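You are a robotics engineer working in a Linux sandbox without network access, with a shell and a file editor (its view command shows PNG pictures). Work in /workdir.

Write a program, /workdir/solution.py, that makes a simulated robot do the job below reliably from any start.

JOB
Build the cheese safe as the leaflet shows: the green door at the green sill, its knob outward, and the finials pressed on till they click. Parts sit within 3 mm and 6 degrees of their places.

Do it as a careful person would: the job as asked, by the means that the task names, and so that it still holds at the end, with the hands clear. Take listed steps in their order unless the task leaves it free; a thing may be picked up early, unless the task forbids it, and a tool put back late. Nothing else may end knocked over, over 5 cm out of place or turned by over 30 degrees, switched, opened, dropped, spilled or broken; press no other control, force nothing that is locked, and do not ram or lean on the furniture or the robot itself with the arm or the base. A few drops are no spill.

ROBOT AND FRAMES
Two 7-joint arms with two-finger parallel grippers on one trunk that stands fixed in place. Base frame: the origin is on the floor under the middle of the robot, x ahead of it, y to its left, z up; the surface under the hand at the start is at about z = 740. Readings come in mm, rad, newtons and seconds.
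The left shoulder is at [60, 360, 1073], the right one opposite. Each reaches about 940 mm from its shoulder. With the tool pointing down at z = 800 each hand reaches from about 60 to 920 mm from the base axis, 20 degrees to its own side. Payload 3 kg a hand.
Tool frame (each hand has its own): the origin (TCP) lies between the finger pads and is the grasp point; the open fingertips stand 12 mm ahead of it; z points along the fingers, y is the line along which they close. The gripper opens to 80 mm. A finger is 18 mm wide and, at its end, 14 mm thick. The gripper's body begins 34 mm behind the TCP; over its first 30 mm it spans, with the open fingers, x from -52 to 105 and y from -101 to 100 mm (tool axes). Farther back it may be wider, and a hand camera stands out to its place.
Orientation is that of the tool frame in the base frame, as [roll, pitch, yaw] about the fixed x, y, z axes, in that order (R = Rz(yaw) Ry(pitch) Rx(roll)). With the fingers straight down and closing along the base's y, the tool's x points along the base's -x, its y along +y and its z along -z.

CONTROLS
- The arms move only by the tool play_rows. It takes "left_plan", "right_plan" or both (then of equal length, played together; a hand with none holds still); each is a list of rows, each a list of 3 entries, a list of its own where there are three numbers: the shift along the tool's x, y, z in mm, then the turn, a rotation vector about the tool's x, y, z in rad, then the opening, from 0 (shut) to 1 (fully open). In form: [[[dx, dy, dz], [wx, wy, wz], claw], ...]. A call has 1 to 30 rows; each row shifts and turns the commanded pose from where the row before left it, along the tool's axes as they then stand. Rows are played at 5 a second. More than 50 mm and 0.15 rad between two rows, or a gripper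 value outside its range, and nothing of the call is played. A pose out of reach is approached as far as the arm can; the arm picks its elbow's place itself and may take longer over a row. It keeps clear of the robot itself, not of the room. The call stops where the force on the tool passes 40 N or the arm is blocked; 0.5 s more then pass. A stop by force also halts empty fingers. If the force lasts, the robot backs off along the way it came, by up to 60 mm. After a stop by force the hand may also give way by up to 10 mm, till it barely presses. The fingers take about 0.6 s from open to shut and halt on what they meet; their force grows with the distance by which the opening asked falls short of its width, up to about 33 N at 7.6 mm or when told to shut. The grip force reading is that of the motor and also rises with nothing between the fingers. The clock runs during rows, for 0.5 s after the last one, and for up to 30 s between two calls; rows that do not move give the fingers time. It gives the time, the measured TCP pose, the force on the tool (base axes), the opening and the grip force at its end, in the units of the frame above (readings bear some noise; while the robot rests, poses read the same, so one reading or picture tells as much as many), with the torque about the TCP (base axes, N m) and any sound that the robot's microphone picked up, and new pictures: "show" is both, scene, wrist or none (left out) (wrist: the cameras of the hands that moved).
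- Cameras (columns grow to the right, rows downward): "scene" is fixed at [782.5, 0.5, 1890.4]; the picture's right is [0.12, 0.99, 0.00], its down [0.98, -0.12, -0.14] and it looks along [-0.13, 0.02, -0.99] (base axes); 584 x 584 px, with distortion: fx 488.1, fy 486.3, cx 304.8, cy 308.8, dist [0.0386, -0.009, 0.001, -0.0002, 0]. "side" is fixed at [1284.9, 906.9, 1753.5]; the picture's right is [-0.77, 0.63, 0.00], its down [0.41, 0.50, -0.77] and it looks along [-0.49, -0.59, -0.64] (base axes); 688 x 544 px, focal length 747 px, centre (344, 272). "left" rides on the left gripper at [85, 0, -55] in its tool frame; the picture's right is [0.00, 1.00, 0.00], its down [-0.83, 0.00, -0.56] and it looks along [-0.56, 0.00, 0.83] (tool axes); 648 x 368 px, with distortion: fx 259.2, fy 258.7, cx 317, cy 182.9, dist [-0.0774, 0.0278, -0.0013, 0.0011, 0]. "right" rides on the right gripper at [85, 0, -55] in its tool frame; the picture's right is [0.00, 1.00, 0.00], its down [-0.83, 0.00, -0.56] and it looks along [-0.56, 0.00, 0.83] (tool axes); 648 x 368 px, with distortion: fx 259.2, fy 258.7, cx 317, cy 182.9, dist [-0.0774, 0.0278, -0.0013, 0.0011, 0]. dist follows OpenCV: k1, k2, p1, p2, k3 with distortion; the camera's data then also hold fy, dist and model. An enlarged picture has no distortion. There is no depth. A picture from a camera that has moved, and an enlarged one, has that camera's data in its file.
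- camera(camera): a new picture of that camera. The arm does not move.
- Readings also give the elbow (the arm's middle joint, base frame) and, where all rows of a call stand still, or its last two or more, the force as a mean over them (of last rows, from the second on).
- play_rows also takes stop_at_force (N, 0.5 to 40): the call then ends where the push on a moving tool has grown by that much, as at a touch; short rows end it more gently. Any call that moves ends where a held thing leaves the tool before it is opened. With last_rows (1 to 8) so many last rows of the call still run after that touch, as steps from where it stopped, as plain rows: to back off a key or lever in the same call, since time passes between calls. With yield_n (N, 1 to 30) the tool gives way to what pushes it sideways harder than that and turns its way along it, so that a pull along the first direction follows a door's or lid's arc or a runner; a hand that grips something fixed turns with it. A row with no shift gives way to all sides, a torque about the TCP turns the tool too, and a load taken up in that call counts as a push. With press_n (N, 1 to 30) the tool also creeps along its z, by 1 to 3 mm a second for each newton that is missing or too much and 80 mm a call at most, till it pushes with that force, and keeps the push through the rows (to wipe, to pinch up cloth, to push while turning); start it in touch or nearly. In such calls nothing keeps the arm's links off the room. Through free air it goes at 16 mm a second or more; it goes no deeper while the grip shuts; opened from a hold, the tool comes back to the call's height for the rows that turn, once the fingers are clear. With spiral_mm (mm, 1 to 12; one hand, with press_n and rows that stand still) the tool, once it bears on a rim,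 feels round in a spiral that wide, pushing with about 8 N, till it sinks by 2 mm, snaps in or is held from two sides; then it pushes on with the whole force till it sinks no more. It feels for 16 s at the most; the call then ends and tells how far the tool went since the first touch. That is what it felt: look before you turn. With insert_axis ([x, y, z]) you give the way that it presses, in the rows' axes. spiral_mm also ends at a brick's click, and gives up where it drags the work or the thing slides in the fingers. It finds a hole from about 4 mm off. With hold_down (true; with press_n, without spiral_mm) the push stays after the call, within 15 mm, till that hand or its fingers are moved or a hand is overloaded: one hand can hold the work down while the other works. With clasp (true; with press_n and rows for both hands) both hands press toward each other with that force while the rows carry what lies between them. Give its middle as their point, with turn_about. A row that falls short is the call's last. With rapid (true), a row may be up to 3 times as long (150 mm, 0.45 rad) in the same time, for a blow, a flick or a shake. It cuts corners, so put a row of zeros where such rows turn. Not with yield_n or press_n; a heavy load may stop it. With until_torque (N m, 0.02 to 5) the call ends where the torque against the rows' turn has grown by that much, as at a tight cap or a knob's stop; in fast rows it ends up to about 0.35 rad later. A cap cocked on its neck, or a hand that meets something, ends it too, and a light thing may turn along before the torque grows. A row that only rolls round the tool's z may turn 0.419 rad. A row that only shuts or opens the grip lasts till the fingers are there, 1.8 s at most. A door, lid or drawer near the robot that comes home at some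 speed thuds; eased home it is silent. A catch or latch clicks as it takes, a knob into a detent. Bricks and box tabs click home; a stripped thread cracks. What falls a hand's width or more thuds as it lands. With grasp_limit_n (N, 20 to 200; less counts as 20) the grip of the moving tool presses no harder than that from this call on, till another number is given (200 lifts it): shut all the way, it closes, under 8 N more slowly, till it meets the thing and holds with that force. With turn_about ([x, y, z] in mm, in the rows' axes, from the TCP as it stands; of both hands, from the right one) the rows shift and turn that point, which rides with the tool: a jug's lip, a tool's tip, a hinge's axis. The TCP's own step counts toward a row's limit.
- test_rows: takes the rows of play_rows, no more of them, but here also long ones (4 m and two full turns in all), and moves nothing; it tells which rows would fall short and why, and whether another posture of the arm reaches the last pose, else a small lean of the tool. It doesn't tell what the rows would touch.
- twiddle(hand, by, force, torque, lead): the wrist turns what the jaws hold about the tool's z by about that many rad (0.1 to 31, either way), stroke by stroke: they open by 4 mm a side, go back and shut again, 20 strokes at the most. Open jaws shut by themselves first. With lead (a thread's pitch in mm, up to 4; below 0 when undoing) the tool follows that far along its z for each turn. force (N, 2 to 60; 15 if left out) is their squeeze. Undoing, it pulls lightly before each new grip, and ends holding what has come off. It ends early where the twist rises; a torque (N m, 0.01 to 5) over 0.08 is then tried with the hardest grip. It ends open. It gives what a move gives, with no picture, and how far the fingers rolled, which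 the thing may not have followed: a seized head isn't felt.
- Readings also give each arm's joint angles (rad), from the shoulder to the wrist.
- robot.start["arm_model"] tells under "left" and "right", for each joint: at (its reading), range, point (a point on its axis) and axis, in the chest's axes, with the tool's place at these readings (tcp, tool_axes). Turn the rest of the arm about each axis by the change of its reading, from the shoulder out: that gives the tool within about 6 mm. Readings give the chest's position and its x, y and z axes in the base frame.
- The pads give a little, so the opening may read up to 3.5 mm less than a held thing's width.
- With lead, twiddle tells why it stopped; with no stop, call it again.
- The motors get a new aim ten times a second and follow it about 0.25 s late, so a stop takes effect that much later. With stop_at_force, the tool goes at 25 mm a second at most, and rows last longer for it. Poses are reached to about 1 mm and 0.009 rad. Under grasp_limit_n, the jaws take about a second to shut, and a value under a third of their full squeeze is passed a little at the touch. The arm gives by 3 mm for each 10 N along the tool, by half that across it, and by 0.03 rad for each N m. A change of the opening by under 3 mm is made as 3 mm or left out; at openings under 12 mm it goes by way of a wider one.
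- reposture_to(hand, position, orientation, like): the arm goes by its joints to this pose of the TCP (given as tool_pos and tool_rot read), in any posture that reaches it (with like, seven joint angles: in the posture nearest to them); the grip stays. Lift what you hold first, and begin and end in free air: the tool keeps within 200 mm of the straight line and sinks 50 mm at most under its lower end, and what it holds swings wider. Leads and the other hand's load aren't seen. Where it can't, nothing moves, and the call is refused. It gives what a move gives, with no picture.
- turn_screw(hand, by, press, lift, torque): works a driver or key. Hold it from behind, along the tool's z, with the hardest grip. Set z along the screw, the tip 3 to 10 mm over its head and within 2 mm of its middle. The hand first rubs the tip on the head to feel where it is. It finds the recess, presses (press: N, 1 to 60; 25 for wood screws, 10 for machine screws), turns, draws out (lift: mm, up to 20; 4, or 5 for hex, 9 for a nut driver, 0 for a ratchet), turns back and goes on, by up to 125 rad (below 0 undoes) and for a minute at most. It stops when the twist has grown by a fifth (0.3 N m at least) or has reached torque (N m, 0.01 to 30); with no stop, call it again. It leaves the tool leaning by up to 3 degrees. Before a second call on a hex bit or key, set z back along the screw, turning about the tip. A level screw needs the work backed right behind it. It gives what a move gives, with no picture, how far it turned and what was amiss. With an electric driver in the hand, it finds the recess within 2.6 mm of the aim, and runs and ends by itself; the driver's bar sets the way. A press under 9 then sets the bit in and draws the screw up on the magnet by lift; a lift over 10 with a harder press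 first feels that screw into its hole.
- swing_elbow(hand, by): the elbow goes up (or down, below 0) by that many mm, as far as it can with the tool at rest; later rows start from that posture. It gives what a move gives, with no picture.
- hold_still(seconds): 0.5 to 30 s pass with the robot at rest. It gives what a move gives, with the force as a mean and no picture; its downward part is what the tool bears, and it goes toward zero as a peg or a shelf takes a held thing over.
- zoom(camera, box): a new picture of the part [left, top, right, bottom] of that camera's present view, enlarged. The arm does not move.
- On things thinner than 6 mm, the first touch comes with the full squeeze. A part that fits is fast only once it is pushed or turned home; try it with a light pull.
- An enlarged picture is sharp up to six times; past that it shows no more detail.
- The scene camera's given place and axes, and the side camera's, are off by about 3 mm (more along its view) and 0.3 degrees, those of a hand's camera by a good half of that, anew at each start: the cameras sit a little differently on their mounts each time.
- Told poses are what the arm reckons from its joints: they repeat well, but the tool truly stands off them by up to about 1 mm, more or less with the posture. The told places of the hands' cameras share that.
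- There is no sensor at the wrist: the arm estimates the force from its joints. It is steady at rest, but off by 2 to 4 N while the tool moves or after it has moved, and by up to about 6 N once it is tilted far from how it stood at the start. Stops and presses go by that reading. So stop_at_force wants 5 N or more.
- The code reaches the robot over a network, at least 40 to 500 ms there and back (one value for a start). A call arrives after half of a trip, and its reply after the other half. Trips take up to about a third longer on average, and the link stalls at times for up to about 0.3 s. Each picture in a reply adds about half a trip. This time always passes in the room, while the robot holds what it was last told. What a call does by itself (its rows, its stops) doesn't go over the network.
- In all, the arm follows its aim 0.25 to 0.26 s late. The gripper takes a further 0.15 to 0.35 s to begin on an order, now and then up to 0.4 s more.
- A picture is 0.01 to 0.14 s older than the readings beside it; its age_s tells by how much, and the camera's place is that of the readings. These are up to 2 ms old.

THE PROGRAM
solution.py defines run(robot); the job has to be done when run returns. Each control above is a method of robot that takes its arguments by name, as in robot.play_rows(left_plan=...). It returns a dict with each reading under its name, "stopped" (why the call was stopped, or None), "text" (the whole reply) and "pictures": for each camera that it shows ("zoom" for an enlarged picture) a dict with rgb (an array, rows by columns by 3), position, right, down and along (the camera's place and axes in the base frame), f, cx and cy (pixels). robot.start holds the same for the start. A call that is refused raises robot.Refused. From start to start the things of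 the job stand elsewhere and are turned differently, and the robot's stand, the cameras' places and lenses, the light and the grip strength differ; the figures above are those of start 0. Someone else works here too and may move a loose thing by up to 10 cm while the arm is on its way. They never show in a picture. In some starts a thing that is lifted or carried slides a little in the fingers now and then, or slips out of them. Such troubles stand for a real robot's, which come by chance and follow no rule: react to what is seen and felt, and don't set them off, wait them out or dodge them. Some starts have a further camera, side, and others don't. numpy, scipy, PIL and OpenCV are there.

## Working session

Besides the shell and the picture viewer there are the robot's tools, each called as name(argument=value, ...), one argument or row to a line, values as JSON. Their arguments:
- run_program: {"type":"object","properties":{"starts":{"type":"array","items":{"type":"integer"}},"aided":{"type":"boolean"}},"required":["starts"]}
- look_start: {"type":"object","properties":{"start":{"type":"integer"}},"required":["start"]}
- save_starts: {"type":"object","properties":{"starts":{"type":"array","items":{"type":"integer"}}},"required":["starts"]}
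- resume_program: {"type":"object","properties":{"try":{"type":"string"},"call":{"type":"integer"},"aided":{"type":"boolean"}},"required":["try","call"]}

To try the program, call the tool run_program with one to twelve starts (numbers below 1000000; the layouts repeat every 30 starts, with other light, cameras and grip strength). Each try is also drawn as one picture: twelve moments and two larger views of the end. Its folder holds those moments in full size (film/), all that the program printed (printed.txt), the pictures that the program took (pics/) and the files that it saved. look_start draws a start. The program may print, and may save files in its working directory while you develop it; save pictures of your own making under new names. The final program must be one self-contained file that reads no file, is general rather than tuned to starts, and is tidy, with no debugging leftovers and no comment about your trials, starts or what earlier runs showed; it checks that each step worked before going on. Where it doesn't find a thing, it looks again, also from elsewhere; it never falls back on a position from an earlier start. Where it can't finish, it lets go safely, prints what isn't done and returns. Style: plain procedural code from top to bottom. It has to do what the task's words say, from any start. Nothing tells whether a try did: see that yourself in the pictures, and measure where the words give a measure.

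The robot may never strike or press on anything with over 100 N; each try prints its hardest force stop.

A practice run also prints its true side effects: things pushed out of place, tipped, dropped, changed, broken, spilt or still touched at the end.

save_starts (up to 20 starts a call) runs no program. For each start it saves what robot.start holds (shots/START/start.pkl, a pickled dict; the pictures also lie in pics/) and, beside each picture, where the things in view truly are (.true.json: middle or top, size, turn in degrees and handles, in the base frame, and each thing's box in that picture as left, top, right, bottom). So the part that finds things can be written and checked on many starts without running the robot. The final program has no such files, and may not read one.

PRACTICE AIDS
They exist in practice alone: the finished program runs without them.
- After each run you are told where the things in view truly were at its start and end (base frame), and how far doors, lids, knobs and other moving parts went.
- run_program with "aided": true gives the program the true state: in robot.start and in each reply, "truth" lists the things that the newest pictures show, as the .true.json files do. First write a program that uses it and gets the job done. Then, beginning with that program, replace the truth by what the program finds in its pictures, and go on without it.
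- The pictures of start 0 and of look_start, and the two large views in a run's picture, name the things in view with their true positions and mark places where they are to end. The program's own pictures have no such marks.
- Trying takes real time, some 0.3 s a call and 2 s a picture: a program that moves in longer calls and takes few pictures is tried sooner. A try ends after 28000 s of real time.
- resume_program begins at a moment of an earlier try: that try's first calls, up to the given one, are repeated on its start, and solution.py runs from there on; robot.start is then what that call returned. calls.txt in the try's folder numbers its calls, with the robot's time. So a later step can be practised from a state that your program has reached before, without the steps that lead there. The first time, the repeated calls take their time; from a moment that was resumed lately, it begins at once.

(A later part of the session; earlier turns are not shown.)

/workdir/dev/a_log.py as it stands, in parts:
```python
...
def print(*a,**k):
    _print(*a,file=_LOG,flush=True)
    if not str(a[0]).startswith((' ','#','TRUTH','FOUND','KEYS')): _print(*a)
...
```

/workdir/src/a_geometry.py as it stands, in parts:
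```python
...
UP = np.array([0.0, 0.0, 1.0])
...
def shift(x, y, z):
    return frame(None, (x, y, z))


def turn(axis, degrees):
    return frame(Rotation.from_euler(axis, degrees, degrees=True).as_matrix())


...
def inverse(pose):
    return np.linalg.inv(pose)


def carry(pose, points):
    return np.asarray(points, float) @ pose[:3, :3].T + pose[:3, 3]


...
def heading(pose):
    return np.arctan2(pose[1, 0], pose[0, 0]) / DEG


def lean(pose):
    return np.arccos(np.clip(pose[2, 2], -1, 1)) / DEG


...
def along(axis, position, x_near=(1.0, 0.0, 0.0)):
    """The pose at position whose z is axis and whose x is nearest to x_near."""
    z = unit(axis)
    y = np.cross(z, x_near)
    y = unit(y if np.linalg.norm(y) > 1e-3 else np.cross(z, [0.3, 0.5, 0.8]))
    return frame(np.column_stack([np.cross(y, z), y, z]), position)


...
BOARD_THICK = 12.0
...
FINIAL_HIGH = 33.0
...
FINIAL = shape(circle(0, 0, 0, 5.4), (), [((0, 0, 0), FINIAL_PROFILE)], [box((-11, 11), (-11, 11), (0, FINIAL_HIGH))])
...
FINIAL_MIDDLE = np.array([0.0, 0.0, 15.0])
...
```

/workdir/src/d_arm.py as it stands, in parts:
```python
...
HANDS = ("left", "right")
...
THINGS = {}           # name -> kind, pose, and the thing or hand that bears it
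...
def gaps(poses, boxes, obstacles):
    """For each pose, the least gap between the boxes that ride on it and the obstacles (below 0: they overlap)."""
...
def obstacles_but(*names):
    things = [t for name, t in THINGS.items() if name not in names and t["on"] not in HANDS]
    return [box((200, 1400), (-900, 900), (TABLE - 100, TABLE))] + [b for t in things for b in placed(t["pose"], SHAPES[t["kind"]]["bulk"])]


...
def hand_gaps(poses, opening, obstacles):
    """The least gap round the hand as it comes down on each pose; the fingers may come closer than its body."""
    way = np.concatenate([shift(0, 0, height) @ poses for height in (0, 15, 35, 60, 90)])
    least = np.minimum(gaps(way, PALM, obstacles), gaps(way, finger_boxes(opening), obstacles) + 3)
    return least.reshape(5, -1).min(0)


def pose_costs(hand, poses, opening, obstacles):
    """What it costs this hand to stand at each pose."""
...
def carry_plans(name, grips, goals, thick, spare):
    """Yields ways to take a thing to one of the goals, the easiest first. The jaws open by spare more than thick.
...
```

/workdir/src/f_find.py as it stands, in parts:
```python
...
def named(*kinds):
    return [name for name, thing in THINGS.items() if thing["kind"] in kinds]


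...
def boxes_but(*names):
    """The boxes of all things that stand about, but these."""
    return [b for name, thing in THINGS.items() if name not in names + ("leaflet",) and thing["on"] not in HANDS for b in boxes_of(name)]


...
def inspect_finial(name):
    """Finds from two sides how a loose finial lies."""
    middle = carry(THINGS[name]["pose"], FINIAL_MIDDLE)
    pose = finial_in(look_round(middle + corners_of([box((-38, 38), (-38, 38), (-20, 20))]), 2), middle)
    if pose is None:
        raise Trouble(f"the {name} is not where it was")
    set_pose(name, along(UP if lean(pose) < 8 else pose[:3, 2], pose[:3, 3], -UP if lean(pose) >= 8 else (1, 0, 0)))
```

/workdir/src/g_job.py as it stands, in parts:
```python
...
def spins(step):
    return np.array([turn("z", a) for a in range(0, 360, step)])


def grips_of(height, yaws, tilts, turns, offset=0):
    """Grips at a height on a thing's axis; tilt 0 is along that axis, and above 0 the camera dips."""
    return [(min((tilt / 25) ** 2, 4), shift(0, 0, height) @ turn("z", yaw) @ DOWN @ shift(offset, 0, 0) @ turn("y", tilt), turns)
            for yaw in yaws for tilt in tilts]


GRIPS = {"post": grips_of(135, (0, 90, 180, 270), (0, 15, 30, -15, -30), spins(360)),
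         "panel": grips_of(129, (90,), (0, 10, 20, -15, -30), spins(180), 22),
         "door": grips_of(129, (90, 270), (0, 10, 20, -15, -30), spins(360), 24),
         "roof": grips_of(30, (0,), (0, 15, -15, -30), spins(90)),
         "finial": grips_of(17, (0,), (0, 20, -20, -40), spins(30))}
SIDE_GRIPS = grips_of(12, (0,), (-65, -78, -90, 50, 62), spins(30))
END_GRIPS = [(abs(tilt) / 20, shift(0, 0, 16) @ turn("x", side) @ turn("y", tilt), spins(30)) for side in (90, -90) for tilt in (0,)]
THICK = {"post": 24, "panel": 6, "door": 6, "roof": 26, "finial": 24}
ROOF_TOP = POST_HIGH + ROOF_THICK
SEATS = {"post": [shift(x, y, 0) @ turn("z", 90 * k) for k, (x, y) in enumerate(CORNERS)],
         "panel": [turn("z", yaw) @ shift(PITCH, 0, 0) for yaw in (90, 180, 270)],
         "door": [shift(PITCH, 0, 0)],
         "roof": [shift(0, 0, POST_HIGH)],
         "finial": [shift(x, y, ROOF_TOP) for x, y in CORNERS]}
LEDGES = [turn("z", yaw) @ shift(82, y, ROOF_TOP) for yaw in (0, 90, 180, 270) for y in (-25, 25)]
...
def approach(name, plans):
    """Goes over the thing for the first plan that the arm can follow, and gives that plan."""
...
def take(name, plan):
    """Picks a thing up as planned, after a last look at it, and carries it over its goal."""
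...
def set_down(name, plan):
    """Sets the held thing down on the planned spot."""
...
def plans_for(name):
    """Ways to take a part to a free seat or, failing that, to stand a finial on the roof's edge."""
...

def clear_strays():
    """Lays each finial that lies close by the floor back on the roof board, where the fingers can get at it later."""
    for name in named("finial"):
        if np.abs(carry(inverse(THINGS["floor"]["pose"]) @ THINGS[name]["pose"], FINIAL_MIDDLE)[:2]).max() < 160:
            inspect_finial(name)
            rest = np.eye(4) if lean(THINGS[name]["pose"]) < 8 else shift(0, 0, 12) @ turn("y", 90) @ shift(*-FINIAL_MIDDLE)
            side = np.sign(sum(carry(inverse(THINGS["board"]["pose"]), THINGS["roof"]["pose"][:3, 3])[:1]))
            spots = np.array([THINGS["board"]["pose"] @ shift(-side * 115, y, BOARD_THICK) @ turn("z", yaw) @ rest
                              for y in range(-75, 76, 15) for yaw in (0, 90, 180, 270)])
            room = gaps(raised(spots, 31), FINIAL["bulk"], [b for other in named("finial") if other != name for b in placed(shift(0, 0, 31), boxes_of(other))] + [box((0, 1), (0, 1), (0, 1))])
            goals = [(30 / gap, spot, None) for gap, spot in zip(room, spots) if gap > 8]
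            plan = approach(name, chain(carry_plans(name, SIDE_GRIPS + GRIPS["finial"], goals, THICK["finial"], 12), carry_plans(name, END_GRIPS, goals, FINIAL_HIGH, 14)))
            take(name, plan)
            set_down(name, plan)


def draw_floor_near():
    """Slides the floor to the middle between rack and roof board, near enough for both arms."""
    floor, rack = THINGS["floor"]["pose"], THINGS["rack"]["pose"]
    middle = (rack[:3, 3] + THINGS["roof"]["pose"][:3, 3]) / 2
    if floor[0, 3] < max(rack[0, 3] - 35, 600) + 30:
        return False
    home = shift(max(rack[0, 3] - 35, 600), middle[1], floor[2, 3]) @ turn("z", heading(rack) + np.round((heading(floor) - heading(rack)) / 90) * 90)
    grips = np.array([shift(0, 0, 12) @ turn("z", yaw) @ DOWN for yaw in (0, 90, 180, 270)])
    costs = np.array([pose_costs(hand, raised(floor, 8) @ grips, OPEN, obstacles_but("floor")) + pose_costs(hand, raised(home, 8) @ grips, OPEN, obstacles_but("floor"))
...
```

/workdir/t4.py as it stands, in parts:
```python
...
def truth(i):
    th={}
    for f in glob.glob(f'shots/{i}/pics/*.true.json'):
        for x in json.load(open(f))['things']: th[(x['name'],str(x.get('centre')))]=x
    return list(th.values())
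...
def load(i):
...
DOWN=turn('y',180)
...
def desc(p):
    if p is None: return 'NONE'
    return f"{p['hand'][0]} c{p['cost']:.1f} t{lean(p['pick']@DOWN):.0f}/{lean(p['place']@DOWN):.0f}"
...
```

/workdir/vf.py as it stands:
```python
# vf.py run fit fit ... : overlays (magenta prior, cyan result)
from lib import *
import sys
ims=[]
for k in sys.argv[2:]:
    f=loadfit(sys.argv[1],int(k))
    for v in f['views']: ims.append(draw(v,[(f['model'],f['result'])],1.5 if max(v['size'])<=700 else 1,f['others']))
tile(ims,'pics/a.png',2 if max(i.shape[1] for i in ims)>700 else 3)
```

run_program(
  starts=[3,6,18,5],
  aided=true,
)

```text
start 3: the program ran to its end; ended at 259 s after 146 calls; force stops 0; side effects: cs post0 is still touched; picture: runs/014_start3/film.png
truly, at the start (base frame, mm): cheese safe floor middle [709.0, 44.0, 752.0], turned -174.0 degrees; grooved post middle [775.0, -145.0, 844.0], turned 90.0 degrees; grooved post middle [705.0, -145.0, 844.0], turned 180.0 degrees; grooved post middle [635.0, -145.0, 844.0], turned 90.0 degrees; grooved post middle [565.0, -145.0, 844.0], turned 0.0 degrees; gauze door middle [781.0, -285.0, 821.0], turned 90.0 degrees; gauze panel middle [705.0, -285.0, 821.0], turned 90.0 degrees; gauze panel middle [635.0, -285.0, 821.0], turned 90.0 degrees; gauze panel middle [565.0, -285.0, 821.0], turned 90.0 degrees; cheese safe roof middle [640.0, 305.0, 789.0], turned 90.0 degrees; wooden finial middle [779.0, 223.0, 764.0], turned -50.0 degrees; wooden finial middle [788.0, 275.0, 768.0], turned 90.0 degrees; wooden finial middle [788.0, 335.0, 768.0], turned 90.0 degrees; wooden finial middle [784.0, 377.0, 764.0], turned -160.0 degrees; leaflet middle [406.0, 346.0, 873.0], turned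 90.0 degrees; roof board middle [670.0, 305.0, 751.0], turned 90.0 degrees
truly, at the end (base frame, mm): cheese safe floor middle [643.0, 31.0, 752.0], turned -179.0 degrees; grooved post middle [720.0, 110.0, 858.0], turned -180.0 degrees; grooved post middle [724.0, -48.0, 842.0], turned 91.0 degrees; grooved post middle [562.0, 111.0, 842.0], turned -90.0 degrees; grooved post middle [563.0, -50.0, 842.0], turned 0.0 degrees; gauze door middle [781.0, -285.0, 821.0], turned 90.0 degrees; gauze panel middle [705.0, -285.0, 821.0], turned 90.0 degrees; gauze panel middle [635.0, -285.0, 821.0], turned 90.0 degrees; gauze panel middle [565.0, -285.0, 821.0], turned 90.0 degrees; cheese safe roof middle [640.0, 305.0, 789.0], turned 90.0 degrees; wooden finial middle [779.0, 223.0, 764.0], turned -50.0 degrees; wooden finial middle [788.0, 275.0, 768.0], turned 90.0 degrees; wooden finial middle [788.0, 335.0, 768.0], turned 90.0 degrees; wooden finial middle [784.0, 377.0, 764.0], turned -160.0 degrees; roof board middle [670.0, 305.0, 751.0], turned 90.0 degrees; blue t-shirt middle [398.0, 4.0, 772.0], its own corners (two of the hem, then the upper outer ends) [[319.0, 0.0, 741.0], [391.0, 8.0, 741.0], [447.0, -94.0, 741.0], [343.0, 81.0, 741.0]], the middle of its top edge [482.0, -18.0, 745.0], 20% lying open
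TROUBLE the post 4 would not go in
calls 146 sim 257.3 real 294 corr {'left': [-0.2, 1.2, -0.3], 'right': [0.2, -0.0, -0.9]}

start 6: the program ran to its end; ended at 48 s after 24 calls; force stops 0; side effects: none; picture: runs/014_start6/film.png
truly, at the start (base frame, mm): cheese safe floor middle [698.0, 83.0, 752.0], turned -3.0 degrees; grooved post middle [725.0, -95.0, 844.0], turned 90.0 degrees; grooved post middle [655.0, -95.0, 844.0], turned 180.0 degrees; grooved post middle [585.0, -95.0, 844.0], turned 90.0 degrees; grooved post middle [515.0, -95.0, 844.0], turned 0.0 degrees; gauze door middle [731.0, -235.0, 821.0], turned 90.0 degrees; gauze panel middle [655.0, -235.0, 821.0], turned 90.0 degrees; gauze panel middle [585.0, -235.0, 821.0], turned 90.0 degrees; gauze panel middle [515.0, -235.0, 821.0], turned 90.0 degrees; cheese safe roof middle [589.0, 347.0, 789.0], turned 93.0 degrees; wooden finial middle [743.0, 219.0, 756.0], turned -84.0 degrees; wooden finial middle [752.0, 286.0, 764.0], turned -48.0 degrees; wooden finial middle [735.0, 386.0, 768.0], turned 93.0 degrees; wooden finial middle [731.0, 446.0, 768.0], turned 93.0 degrees; leaflet middle [343.0, 420.0, 873.0], turned 90.0 degrees; panel board middle [620.0, -195.0, 754.0], turned 90.0 degrees
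truly, at the end (base frame, mm): cheese safe floor middle [698.0, 83.0, 752.0], turned -3.0 degrees; grooved post middle [725.0, -95.0, 844.0], turned 90.0 degrees; grooved post middle [655.0, -95.0, 844.0], turned 180.0 degrees; grooved post middle [585.0, -95.0, 844.0], turned 90.0 degrees; grooved post middle [515.0, -95.0, 844.0], turned 0.0 degrees; gauze door middle [731.0, -235.0, 821.0], turned 90.0 degrees; gauze panel middle [655.0, -235.0, 821.0], turned 90.0 degrees; gauze panel middle [585.0, -235.0, 821.0], turned 90.0 degrees; gauze panel middle [515.0, -235.0, 821.0], turned 90.0 degrees; cheese safe roof middle [589.0, 347.0, 789.0], turned 93.0 degrees; wooden finial middle [743.0, 219.0, 756.0], turned -84.0 degrees; wooden finial middle [752.0, 286.0, 764.0], turned -48.0 degrees; wooden finial middle [735.0, 386.0, 768.0], turned 93.0 degrees; wooden finial middle [731.0, 446.0, 768.0], turned 93.0 degrees; copper jam pan middle [420.0, -810.0, 905.0], turned 90.0 degrees; roof board middle [619.0, 349.0, 751.0], turned 93.0 degrees
TROUBLE there is no way to move the finial 4
calls 24 sim 45.7 real 57 corr {'left': [-0.5, -0.3, 1.9], 'right': [-0.9, 0.3, -1.9]}

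start 18: the program ran to its end; ended at 53 s after 25 calls; force stops 0; side effects: none; picture: runs/014_start18/film.png
truly, at the start (base frame, mm): cheese safe floor middle [702.0, 80.0, 752.0], turned -87.0 degrees; grooved post middle [725.0, -95.0, 844.0], turned 90.0 degrees; grooved post middle [655.0, -95.0, 844.0], turned 180.0 degrees; grooved post middle [585.0, -95.0, 844.0], turned 90.0 degrees; grooved post middle [515.0, -95.0, 844.0], turned 0.0 degrees; gauze door middle [731.0, -235.0, 821.0], turned 90.0 degrees; gauze panel middle [655.0, -235.0, 821.0], turned 90.0 degrees; gauze panel middle [585.0, -235.0, 821.0], turned 90.0 degrees; gauze panel middle [515.0, -235.0, 821.0], turned 90.0 degrees; cheese safe roof middle [588.0, 358.0, 789.0], turned 90.0 degrees; wooden finial middle [742.0, 205.0, 752.0], turned -97.0 degrees; wooden finial middle [729.0, 291.0, 764.0], turned 172.0 degrees; wooden finial middle [736.0, 388.0, 768.0], turned 90.0 degrees; wooden finial middle [736.0, 448.0, 768.0], turned 90.0 degrees; panel board middle [620.0, -195.0, 754.0], turned 90.0 degrees; roof board middle [618.0, 358.0, 751.0], turned 90.0 degrees
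truly, at the end (base frame, mm): cheese safe floor middle [702.0, 80.0, 752.0], turned -87.0 degrees; grooved post middle [725.0, -95.0, 844.0], turned 90.0 degrees; grooved post middle [655.0, -95.0, 844.0], turned 180.0 degrees; grooved post middle [585.0, -95.0, 844.0], turned 90.0 degrees; grooved post middle [515.0, -95.0, 844.0], turned 0.0 degrees; gauze door middle [731.0, -235.0, 821.0], turned 90.0 degrees; gauze panel middle [655.0, -235.0, 821.0], turned 90.0 degrees; gauze panel middle [585.0, -235.0, 821.0], turned 90.0 degrees; gauze panel middle [515.0, -235.0, 821.0], turned 90.0 degrees; cheese safe roof middle [588.0, 358.0, 789.0], turned 90.0 degrees; wooden finial middle [742.0, 205.0, 752.0], turned -97.0 degrees; wooden finial middle [729.0, 291.0, 764.0], turned 172.0 degrees; wooden finial middle [736.0, 388.0, 768.0], turned 90.0 degrees; wooden finial middle [736.0, 448.0, 768.0], turned 90.0 degrees; copper jam pan middle [420.0, -810.0, 905.0], turned 90.0 degrees; roof board middle [618.0, 358.0, 751.0], turned 90.0 degrees
TROUBLE there is no way to move the finial 2
calls 25 sim 49.8 real 57 corr {'left': [-1.6, -1.5, -0.3], 'right': [0.6, 0.5, -5.5]}

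start 5: the program ran to its end; ended at 412 s after 223 calls; force stops 0; side effects: none; picture: runs/014_start5/film.png
truly, at the start (base frame, mm): cheese safe floor middle [623.0, 27.0, 752.0], turned 88.0 degrees; grooved post middle [675.0, -145.0, 844.0], turned 90.0 degrees; grooved post middle [605.0, -145.0, 844.0], turned 180.0 degrees; grooved post middle [535.0, -145.0, 844.0], turned 90.0 degrees; grooved post middle [465.0, -145.0, 844.0], turned 0.0 degrees; gauze door middle [681.0, -285.0, 821.0], turned 90.0 degrees; gauze panel middle [605.0, -285.0, 821.0], turned 90.0 degrees; gauze panel middle [535.0, -285.0, 821.0], turned 90.0 degrees; gauze panel middle [465.0, -285.0, 821.0], turned 90.0 degrees; cheese safe roof middle [544.0, 289.0, 789.0], turned 91.0 degrees; wooden finial middle [694.0, 201.0, 768.0], turned 91.0 degrees; wooden finial middle [693.0, 261.0, 768.0], turned 91.0 degrees; wooden finial middle [692.0, 321.0, 768.0], turned 91.0 degrees; wooden finial middle [689.0, 366.0, 764.0], turned -81.0 degrees; leaflet middle [302.0, 367.0, 873.0], turned 92.0 degrees; roof board middle [574.0, 289.0, 751.0], turned 91.0 degrees
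truly, at the end (base frame, mm): cheese safe floor middle [623.0, 27.0, 752.0], turned 88.0 degrees; grooved post middle [701.0, -56.0, 842.0], turned 87.0 degrees; grooved post middle [541.0, -50.0, 842.0], turned -3.0 degrees; grooved post middle [706.0, 105.0, 842.0], turned 178.0 degrees; grooved post middle [546.0, 110.0, 842.0], turned -92.0 degrees; gauze door middle [709.0, 25.0, 833.0], turned 88.0 degrees; gauze panel middle [627.0, 107.0, 833.0], turned -1.0 degrees; gauze panel middle [621.0, -53.0, 833.0], turned 178.0 degrees; gauze panel middle [544.0, 30.0, 833.0], turned -92.0 degrees; cheese safe roof middle [624.0, 27.0, 932.0], turned 88.0 degrees; wooden finial middle [694.0, 201.0, 768.0], turned 91.0 degrees; wooden finial middle [693.0, 261.0, 768.0], turned 91.0 degrees; wooden finial middle [692.0, 321.0, 768.0], turned 91.0 degrees; wooden finial middle [686.0, 364.0, 764.0], turned -143.0 degrees; copper jam pan middle [370.0, -860.0, 905.0], turned 90.0 degrees; roof board middle [574.0, 289.0, 751.0], turned 91.0 degrees
TROUBLE there is no way to move the finial 1
calls 223 sim 410.7 real 474 corr {'left': [0.4, -1.6, -2.3], 'right': [0.3, 2.3, -1.4]}
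```

```bash
cd /workdir && grep test_rows runs/014_start3/log.txt | cut -c1-900 | head -3; for r in 3 6 18 5; do echo == $r; grep -v '^TRUTH' runs/014_start$r/log.txt | tail -$([ $r = 3 ] && echo 32 || echo 8) | cut -c1-200; done
```

```text
    test_rows {'stopped': None, 'every row is in reach': '', 'truth': [{'name': 'cheese safe floor', 'centre': [643.0, 31.0, 752.0], 'size': [210.0, 210.0, 24.0], 'yaw': -179.0, 'tilt': 0, 'foot_top_z': [740.0, 764.0]}, {'name': 'grooved post', 'centre': [775.0, -145.0, 844.0], 'size': [24.0, 24.0, 180.0], 'yaw': 90.0, 'tilt': 0, 'foot_top_z': [754.0, 934.0]}, {'name': 'grooved post', 'centre': [705.0, -145.0, 844.0], 'size': [24.0, 24.0, 180.0], 'yaw': 180.0, 'tilt': 0, 'foot_top_z': [754.0, 934.0]}, {'name': 'grooved post', 'centre': [635.0, -145.0, 844.0], 'size': [24.0, 24.0, 180.0], 'yaw': 90.0, 'tilt': 0, 'foot_top_z': [754.0, 934.0]}, {'name': 'grooved post', 'centre': [565.0, -145.0, 844.0], 'size': [24.0, 24.0, 180.0], 'yaw': 0.0, 'tilt': 0, 'foot_top_z': [754.0, 934.0]}, {'name': 'gauze door', 'centre': [781.0, -285.0, 821.0], 'size': [146.0, 17.0, 138.0], 'yaw': 90.0, 'tilt': 
== 3
    fit10 post [16] s0.61 d[-1.6, -0.0, 0.6] r[0.6, -0.6, 0.0] -> [566.0, 108.6, 830.7] y-89.5 l0.8
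    fit11 comb [16] s0.60 d[-0.0, -0.2, -0.0] r[0.0, 0.0, 0.1] -> [643.2, 30.2, 764.1] y90.5 l0.0
    #71 r [561.0, 110.1, 898.8] F[1.0, 0.1, 1.2] w23.6 {'stop_at_force': 8} | stopped in row 7 (right hand): TOUCH
#76 t155 plan post 3: right c0.6 to 0 tilt 0/0 yaw 180/90 q[0.2, 0.4, 0.1, 1.5, -0.1, 1.2, -2.8] w24
    fit12 post [17] s0.54 d[0.0, 0.0, -0.3] r[-0.0, 0.0, 0.3] -> [704.6, -146.3, 766.0] y179.9 l0.0
    fit13 post [18] s0.78 d[-0.7, 0.8, -0.7] r[0.1, 0.1, 0.1] -> [723.7, -49.8, 824.6] y90.6 l0.3
    fit14 comb [18] s0.54 d[-0.1, 0.5, -0.5] r[-0.0, 0.0, 0.0] -> [642.7, 30.1, 763.6] y90.5 l0.0
    #89 r [724.3, -48.8, 897.9] F[0.9, 0.8, 0.8] w23.9 {'stop_at_force': 8} | stopped in row 7 (right hand): TOUCH
#94 t188 plan post 4: right c3.0 to 1 tilt 30/30 yaw -1/91 q[0.3, 0.4, 0.0, 1.7, -0.3, 0.6, 0.5] w24
    fit15 post [19] s0.55 d[3.5, 0.1, -2.3] r[-0.0, 0.0, -1.5] -> [778.1, -146.3, 764.1] y87.6 l0.0
    fit16 post [20] s0.77 d[0.3, 1.1, -1.6] r[-0.1, 0.7, 0.1] -> [720.8, 107.3, 825.3] y-179.6 l0.9
    fit17 comb [20] s0.59 d[1.3, 0.6, -0.4] r[-0.0, -0.0, 0.3] -> [642.2, 31.3, 763.1] y90.9 l0.0
    #106 r [722.2, 113.6, 908.9] F[-0.3, -0.7, 0.7] w23.9 {'stop_at_force': 8} | stopped in row 4 (right hand): TOUCH
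    fit18 post [21] s0.76 d[0.3, -0.2, -0.1] r[0.1, 0.0, -0.1] -> [721.2, 112.4, 830.3] y-179.1 l0.1
    fit19 comb [21] s0.58 d[1.0, 2.1, -0.9] r[-0.0, 0.0, -0.3] -> [640.1, 32.2, 762.3] y90.6 l0.0
    #112 r [719.9, 114.5, 909.3] F[0.8, 0.6, -0.1] w23.9 {'stop_at_force': 8} | stopped in row 4 (right hand): TOUCH
      true#115 post [719, 113, 914] -180 t1
    fit20 post [22] s0.75 d[-0.2, -0.1, -0.3] r[0.0, -0.1, -0.1] -> [718.1, 113.1, 836.1] y-179.6 l0.3
    fit21 comb [22] s0.60 d[0.3, 0.4, -0.2] r[-0.0, -0.0, -0.1] -> [639.6, 32.5, 762.1] y90.5 l0.0
    #118 r [720.8, 115.7, 909.2] F[1.6, 0.4, 2.0] w23.6 {'stop_at_force': 8} | stopped in row 4 (right hand): TOUCH
    #122 r [720.0, 112.2, 909.4] F[1.1, 0.1, 2.1] w23.6 {'stop_at_force': 8} | stopped in row 4 (right hand): TOUCH
      true#125 post [719, 113, 907] -180
    fit22 post [23] s0.73 d[-0.1, 0.2, -0.4] r[0.0, 0.1, -0.0] -> [718.1, 112.3, 828.6] y-179.7 l0.4
    fit23 comb [23] s0.60 d[-0.0, 0.5, 0.0] r[-0.0, -0.0, -0.1] -> [639.1, 32.5, 762.1] y90.4 l0.0
    #128 r [718.8, 114.8, 909.1] F[1.0, -1.2, 0.5] w23.6 {'stop_at_force': 8} | stopped in row 4 (right hand): TOUCH
    #131 r [721.2, 114.5, 908.8] F[1.1, -1.4, 0.5] w23.6 {'stop_at_force': 8} | stopped in row 4 (right hand): TOUCH
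    fit24 post [24] s0.77 d[-0.0, 0.0, -0.1] r[0.1, 0.0, -0.0] -> [719.3, 113.0, 822.1] y-179.7 l0.4
    fit25 comb [24] s0.59 d[-0.1, -0.7, 0.4] r[-0.0, -0.0, 0.1] -> [639.8, 32.4, 762.5] y90.5 l0.0
    #137 r [720.1, 117.0, 909.1] F[0.5, -0.8, -0.4] w23.6 {'stop_at_force': 8} | stopped in row 4 (right hand): TOUCH
    #141 r [720.7, 111.8, 909.1] F[0.7, 0.4, 0.0] w23.6 {'stop_at_force': 8} | stopped in row 4 (right hand): TOUCH
TROUBLE the post 4 would not go in
calls 146 sim 257.3 real 294 corr {'left': [-0.2, 1.2, -0.3], 'right': [0.2, -0.0, -0.9]}
== 6
    find roof (0.39, np.float64(0.88))
    find rack (0.37, np.float64(0.66))
    find board (0.47, '')
    find leaflet (0.44, np.float64(0.83))
FOUND floor [696.9, 81.9, 763.8] y-93.3 l0.0; roof [591.1, 347.2, 759.5] y3.3 l0.0; rack [619.8, -196.2, 739.5] y-0.0 l0.0; board [619.9, 348.0, 740.0] y3.2 l0.0; leaflet [344.6, 419.4, 736.7] y-0.4 l
    finial_in [8, 9] [744.0, 219.0, 763.0] ([742.2, 219.7, 758.3], [-0.0, -0.6, -0.8], 0.58)
TROUBLE there is no way to move the finial 4
calls 24 sim 45.7 real 57 corr {'left': [-0.5, -0.3, 1.9], 'right': [-0.9, 0.3, -1.9]}
== 18
    find roof (0.41, np.float64(0.92))
    find rack (0.37, np.float64(0.43))
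    find board (0.52, '')
    find leaflet (0.47, np.float64(0.63))
FOUND floor [701.8, 80.7, 764.2] y-177.2 l0.0; roof [587.7, 358.1, 762.3] y-0.1 l0.0; rack [620.7, -195.0, 740.3] y0.1 l0.0; board [617.0, 357.9, 740.8] y-0.4 l0.0; leaflet [350.6, 414.7, 740.6] y0.2 
    finial_in [8, 9] [744.0, 204.0, 763.0] ([742.5, 206.3, 750.7], [-0.99, 0.12, -0.0], 0.43)
TROUBLE there is no way to move the finial 2
calls 25 sim 49.8 real 57 corr {'left': [-1.6, -1.5, -0.3], 'right': [0.6, 0.5, -5.5]}
== 5
    fit32 comb [29, 30] s0.40 d[0.7, -1.1, 0.1] r[-0.0, 0.0, 0.5] -> [623.8, 27.1, 763.8] y-1.5 l0.0
#199 t379 plan roof: left c0.6 to 0 tilt 15/15 yaw 1/-1 q[0.1, -0.0, 0.1, 2.0, 0.0, 1.4, 0.1] w26
    fit33 roof [31] s0.64 d[-0.9, -0.9, 0.7] r[0.0, 0.0, 0.0] -> [544.3, 288.7, 761.8] y1.2 l0.0
    fit34 roof [32] s0.52 d[-1.1, 0.3, 4.1] r[0.2, 0.1, -0.0] -> [624.1, 27.2, 943.7] y-1.4 l0.4
    #212 l [624.5, 27.2, 938.2] F[-0.5, 1.1, -1.7] w26.0 {'stop_at_force': 8} | stopped in row 11 (left hand): TOUCH
    finial_in [33, 34] [687.0, 372.0, 763.0] ([687.1, 363.3, 760.5], [0.61, -0.79, -0.01], 0.44)
TROUBLE there is no way to move the finial 1
calls 223 sim 410.7 real 474 corr {'left': [0.4, -1.6, -2.3], 'right': [0.3, 2.3, -1.4]}
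```

```bash
cd /workdir && sed -i 's|def runs(n): .*|def runs(n): return sorted(glob.glob(f"/workdir/runs/{n}" if "_" in str(n) else f"/workdir/runs/{int(n):03d}_*"))[0]+"/"|' lib.py && python vf.py 014_start3 20 21; sed -n 40,60p t4.py; grep -h 'test_rows' runs/014_start*/log.txt | grep -v "every row" | cut -c1-400 | head
```

```text
    for k in range(4):
        goals=do(f'post{k}',[((t/25)**2,shift(0,0,135.5)@turn('z',a)@DOWN@turn('y',t),spins(360)) for a in (0,90,180,270) for t in (0,15,30,-15,-30)],goals,50)
    goals=[(0,F@turn('z',a)@shift(80,0,0),a) for a in (90,180,270)]
    pg=lambda s,sym:[((t/25)**2,shift(0,0,129)@turn('z',a)@DOWN@shift(22,0,0)@turn('y',t),sym) for a in s for t in (0,10,20,-15,-30)]
    for k in range(3): goals=do(f'panel{k}',pg((90,),spins(180)),goals,30)
    do('door',pg((90,270),spins(360)),[(0,F@shift(80,0,0),0)],30)
    do('roof',[((t/25)**2,shift(0,0,31)@DOWN@turn('y',t),spins(90)) for t in (0,15,-15,-30)],[(0,F@shift(0,0,140),0)],60)
    goals=[(0,F@shift(x,y,150),k) for k,(x,y) in enumerate(CORNERS)]
    for k in range(4):
        n=f'finial{k}'
        if n not in THINGS: continue
        if lean(THINGS[n]['pose'])<20: goals=do(n,[((t/25)**2,shift(0,0,18)@DOWN@turn('y',t),spins(30)) for t in (0,20,-20,-40)],goals,44)
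    print(i,np.round(F[:2,3]),' '.join(out),round(time.time()-t0,1))
```

View /workdir/pics/a.png

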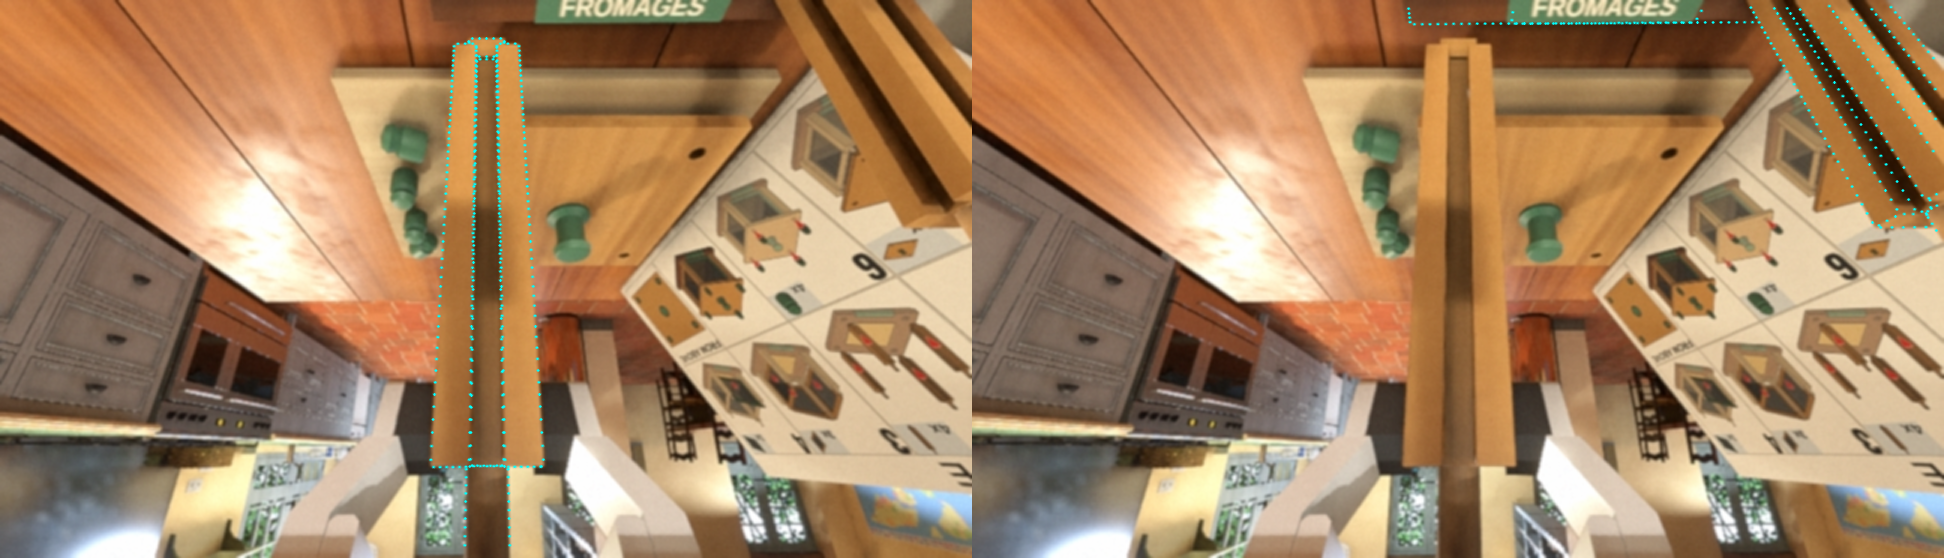

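```bash
cd /workdir && python - <<'EOF'
p='src/g_job.py'; s=open(p).read()
a=s.index('def grips_of'); b=s.index('THICK = {')
s=s[:a]+'''def grips_of(height, yaws, tilts, turns, offset=0):
    """Grips at a height on a thing's axis, offset toward the camera; tilt 0 is along that axis, and above 0 the camera dips."""
    return [(min((tilt / 25) ** 2, 4), shift(0, 0, height) @ turn("z", yaw) @ DOWN @ shift(offset, 0, 0) @ turn("y", tilt), turns)
            for yaw in yaws for tilt in tilts]


GRIPS = {"post": grips_of(135, (0, 90, 180, 270), (0, 15, -15, -30), spins(360)),
         "panel": grips_of(129, (90,), (0, 10, 20, -15, -30), spins(180), 22),
         "door": grips_of(129, (90, 270), (0, 10, 20, -15, -30), spins(360), 24),
         "roof": grips_of(30, (0,), (0, 15, -15, -30), spins(90)),
         "finial": grips_of(17, (0,), (0, 20, -20, -40), spins(30))}
SIDE_GRIPS = grips_of(13, (0,), (-60, -70, -80, -90), spins(180), -5.5) + grips_of(13, (0,), (50, 60, 70, 90), spins(180), 5.5)
END_GRIPS = [(0, shift(0, 0, 16) @ turn("y", -90) @ turn("z", yaw) @ shift(0, 0, 5) @ DOWN @ turn("y", tilt), spins(360))
             for yaw in (90, 270) for tilt in (0, 20, -20)]
'''+s[b:]
a=s.index('def clear_strays'); b=s.index('def draw_floor_near')
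s=s[:a]+'''def plans_aside(name):
    """Ways to lay a finial on the roof board's free end."""
    board, upright = THINGS["board"]["pose"], lean(THINGS[name]["pose"]) < 8
    rest = np.eye(4) if upright else shift(0, 0, 12) @ turn("y", 90) @ shift(*-FINIAL_MIDDLE)
    spots = np.array([board @ shift(x, y, BOARD_THICK) @ turn("z", yaw) @ rest
                      for x in (-115, 115) for y in range(-90, 91, 15) for yaw in (0, 90, 180, 270)])
    room = gaps(spots, FINIAL["bulk"], boxes_but(name, "board"))
    goals = [(30 / gap, spot, None) for gap, spot in zip(room, spots) if gap > 8]
    yield from carry_plans(name, GRIPS["finial"] if upright else SIDE_GRIPS, goals, THICK["finial"], 12)
    yield from carry_plans(name, END_GRIPS, goals, FINIAL_HIGH, 12)


def clear_strays():
    """Moves each finial that lies close by the floor to where the fingers can get at it once the safe stands."""
    for name in named("finial"):
        if np.abs(carry(inverse(THINGS["floor"]["pose"]) @ THINGS[name]["pose"], FINIAL_MIDDLE)[:2]).max() < 160:
            inspect_finial(name)
            plan = approach(name, plans_aside(name))
            take(name, plan)
            set_down(name, plan)


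'''+s[b:]
open(p,'w').write(s)
EOF
cat > t11.py <<'EOF'
from t4 import *
def home():
    F=THINGS['floor']['pose']; r=THINGS['rack']['pose']; mid=(r[:3,3]+THINGS['board']['pose'][:3,3])/2
    if F[0,3]>=max(r[0,3]-35,600)+30: THINGS['floor']['pose']=shift(max(r[0,3]-35,600)+8,mid[1],764)@turn('z',np.round(heading(F)/90)*90)
def build():
    F=THINGS['floor']['pose']
    for kind in ('post','panel','door','roof'):
        for k,n in enumerate(named(kind)): THINGS[n].update(pose=F@SEATS[kind][k],seat=k,on='floor')
def load2(i):
    load(i)
    for k,x in enumerate([x for x in truth(i) if 'finial' in x['name']]):
        if x['tilt']>20:
            ax=(turn('z',x['yaw']+90)@turn('y',90))[:3,2]
            if i==6 and x['centre'][2]<760: ax=np.array([0,-.6,-.8])
            THINGS[f'finial{k}']['pose']=along(ax,np.array(x['centre'],float)-16.5*ax,-UP)
if __name__=='__main__':
  for i in map(int,sys.argv[1:]):
    load2(i); out=[]; t0=time.time()
    for n in named('finial'):
        if np.abs(carry(inverse(THINGS["floor"]["pose"]) @ THINGS[n]["pose"], FINIAL_MIDDLE)[:2]).max() < 160:
            p=next(plans_aside(n),None); out.append('aside:'+desc(p)+(f" w{p['thick']}" if p else ''))
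            if p: THINGS[n]['pose']=p['place']@inverse(p['grip'])
    home(); build()
    for n in sorted(named('finial'),key=lambda n:lean(THINGS[n]['pose'])>8):
        if lean(THINGS[n]['pose'])<8: del THINGS[n]; continue
        p=next(plans_for(n),None); out.append(desc(p))
        if p: del THINGS[n]
    if out: print(i,' | '.join(out),round(time.time()-t0,1))
EOF
python t11.py $(seq 0 29)
```

```text
0 aside:l c2.1 t0/0 w24 0.7
2 NONE 0.0
3 NONE | NONE 0.0
5 NONE 0.0
6 aside:NONE | NONE | NONE 0.1
7 NONE 0.0
9 NONE 0.0
11 NONE 0.0
12 NONE 0.0
13 NONE | NONE 0.0
14 aside:NONE | NONE 0.1
15 NONE | NONE 0.0
16 NONE 0.0
17 NONE | NONE 0.0
18 aside:NONE | NONE | NONE 0.1
19 NONE 0.0
20 NONE 0.0
21 NONE | NONE 0.0
22 aside:l c2.1 t0/0 w24 | NONE 0.6
23 NONE | NONE 0.0
25 aside:NONE | NONE | NONE | NONE 0.1
26 aside:NONE | NONE | NONE | NONE 0.1
27 NONE 0.0
28 aside:NONE | NONE | NONE 0.1
29 aside:NONE | NONE | NONE | NONE 0.1
```

```bash
cd /workdir && python - <<'EOF'
from lib import *
for t in (-30,0,30): print(t, carry(DOWN@turn('y',t),[85,0,-55]).round())
EOF
sed -i 's|shift(offset, 0, 0) @ turn("y", tilt), turns)|shift(offset, 0, 0) @ turn("y", -tilt), turns)|' src/g_job.py; python t11.py $(seq 0 29)
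```

```text
-30 [-101.    0.    5.]
0 [-85.   0.  55.]
30 [-46.   0.  90.]
0 aside:l c2.1 t0/0 w24 0.7
2 NONE 0.1
3 NONE | l c5.8 t0/90 0.3
5 l c5.8 t0/90 0.2
6 aside:NONE | NONE | l c8.0 t10/80 0.2
7 l c8.3 t10/80 0.2
9 NONE 0.1
11 l c5.7 t0/90 0.2
12 l c5.8 t0/90 0.2
13 l c5.9 t0/90 | l c5.9 t0/90 0.4
14 aside:l c6.5 t0/0 w24 | NONE 0.2
15 NONE | l c6.0 t0/90 0.3
16 NONE 0.2
17 NONE | l c5.8 t0/90 0.2
18 aside:NONE | NONE | NONE 0.1
19 l c6.0 t10/80 0.3
20 l c6.1 t10/80 0.2
21 NONE | NONE 0.2
22 aside:l c2.1 t0/0 w24 | l c6.1 t10/80 0.8
23 l c7.2 t10/80 | NONE 0.4
25 aside:NONE | NONE | NONE | NONE 0.5
26 aside:NONE | NONE | NONE | l c6.0 t10/80 0.5
27 NONE 0.2
28 aside:NONE | NONE | NONE 0.4
29 aside:NONE | NONE | r c6.0 t0/90 | r c6.0 t0/90 0.7
```

```bash
cd /workdir && cat > t12.py <<'EOF'
from t11 import *
for i in map(int,sys.argv[1:]):
    load2(i); home(); build(); F=THINGS['floor']['pose']
    for n in named('finial'):
        if lean(THINGS[n]['pose'])<8: del THINGS[n]
    for n in named('finial'):
        T=THINGS[n]['pose']; print(i,n,carry(T,FINIAL_MIDDLE).round(),T[:3,2].round(2),'safe',F[:2,3].round())
        ob=obstacles_but(n)
        for t,(c,g,turns) in zip((-60,-70,-80,-90,50,60,70,90),SIDE_GRIPS):
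            picks=T@turns@g; places=np.concatenate([F@l@turns@g for l in LEDGES])
            print('  ',t,'gap',hand_gaps(picks,40,ob).round(1),{h:pose_costs(h,picks,40,ob).round(1).tolist() for h in HANDS},'place gap',hand_gaps(places,40,ob).max().round(1),{h:pose_costs(h,places,40,ob).min().round(1) for h in HANDS})
EOF
python t12.py 2 9 16
```

```text
2 finial0 [775. 200. 764.] [0.67 0.74 0.  ] safe [643.  30.]
   -60 gap [-95.1   5.6] {'left': [inf, inf], 'right': [inf, inf]} place gap 2.2 {'left': np.float64(inf), 'right': np.float64(inf)}
   -70 gap [-95.8   6.1] {'left': [inf, 0.8], 'right': [inf, inf]} place gap 3.4 {'left': np.float64(inf), 'right': np.float64(inf)}
   -80 gap [-84.3   7.1] {'left': [inf, inf], 'right': [inf, inf]} place gap 5.1 {'left': np.float64(1.0), 'right': np.float64(1.1)}
   -90 gap [-73.5  -5.7] {'left': [inf, inf], 'right': [inf, inf]} place gap 5.0 {'left': np.float64(1.1), 'right': np.float64(1.1)}
   50 gap [   5.5 -114.1] {'left': [inf, inf], 'right': [inf, inf]} place gap 1.4 {'left': np.float64(inf), 'right': np.float64(inf)}
   60 gap [  5.6 -95.1] {'left': [inf, inf], 'right': [inf, inf]} place gap 2.2 {'left': np.float64(inf), 'right': np.float64(inf)}
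   70 gap [ -7.  -95.8] {'left': [inf, inf], 'right': [inf, inf]} place gap 3.4 {'left': np.float64(inf), 'right': np.float64(inf)}
   90 gap [-13.6 -73.5] {'left': [inf, inf], 'right': [inf, inf]} place gap 5.0 {'left': np.float64(1.1), 'right': np.float64(1.1)}
9 finial2 [799. 218. 764.] [ 0.99 -0.16  0.  ] safe [629. -66.]
   -60 gap [-95.1   5.6] {'left': [inf, inf], 'right': [inf, inf]} place gap 2.2 {'left': np.float64(inf), 'right': np.float64(inf)}
   -70 gap [-95.8   6.1] {'left': [inf, inf], 'right': [inf, inf]} place gap 3.4 {'left': np.float64(inf), 'right': np.float64(inf)}
   -80 gap [-84.3   7.1] {'left': [inf, 1.8], 'right': [inf, inf]} place gap 5.1 {'left': np.float64(1.1), 'right': np.float64(1.0)}
   -90 gap [-73.5   8.5] {'left': [inf, 0.5], 'right': [inf, inf]} place gap 5.0 {'left': np.float64(inf), 'right': np.float64(1.0)}
   50 gap [   5.5 -114.1] {'left': [inf, inf], 'right': [inf, inf]} place gap 1.4 {'left': np.float64(inf), 'right': np.float64(inf)}
   60 gap [  5.6 -95.1] {'left': [inf, inf], 'right': [inf, inf]} place gap 2.2 {'left': np.float64(inf), 'right': np.float64(inf)}
   70 gap [  6.1 -95.8] {'left': [inf, inf], 'right': [inf, inf]} place gap 3.4 {'left': np.float64(inf), 'right': np.float64(inf)}
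   90 gap [  8.5 -73.5] {'left': [0.5, inf], 'right': [inf, inf]} place gap 5.0 {'left': np.float64(inf), 'right': np.float64(1.0)}
16 finial3 [789. 310. 764.] [0.19 0.98 0.  ] safe [643. -70.]
   -60 gap [-95.1   5.6] {'left': [inf, inf], 'right': [inf, inf]} place gap 2.2 {'left': np.float64(inf), 'right': np.float64(inf)}
   -70 gap [-95.8   6.1] {'left': [inf, 0.7], 'right': [inf, inf]} place gap 3.4 {'left': np.float64(inf), 'right': np.float64(inf)}
   -80 gap [-84.3   7.1] {'left': [inf, 0.6], 'right': [inf, inf]} place gap 5.1 {'left': np.float64(1.1), 'right': np.float64(1.0)}
   -90 gap [-73.5   8.5] {'left': [inf, 0.5], 'right': [inf, inf]} place gap 5.0 {'left': np.float64(inf), 'right': np.float64(1.0)}
   50 gap [   5.5 -114.1] {'left': [inf, inf], 'right': [inf, inf]} place gap 1.4 {'left': np.float64(inf), 'right': np.float64(inf)}
   60 gap [  5.6 -95.1] {'left': [inf, inf], 'right': [inf, inf]} place gap 2.2 {'left': np.float64(inf), 'right': np.float64(inf)}
   70 gap [  6.1 -95.8] {'left': [0.7, inf], 'right': [inf, inf]} place gap 3.4 {'left': np.float64(inf), 'right': np.float64(inf)}
   90 gap [  8.5 -73.5] {'left': [0.5, inf], 'right': [inf, inf]} place gap 5.0 {'left': np.float64(inf), 'right': np.float64(1.0)}
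```

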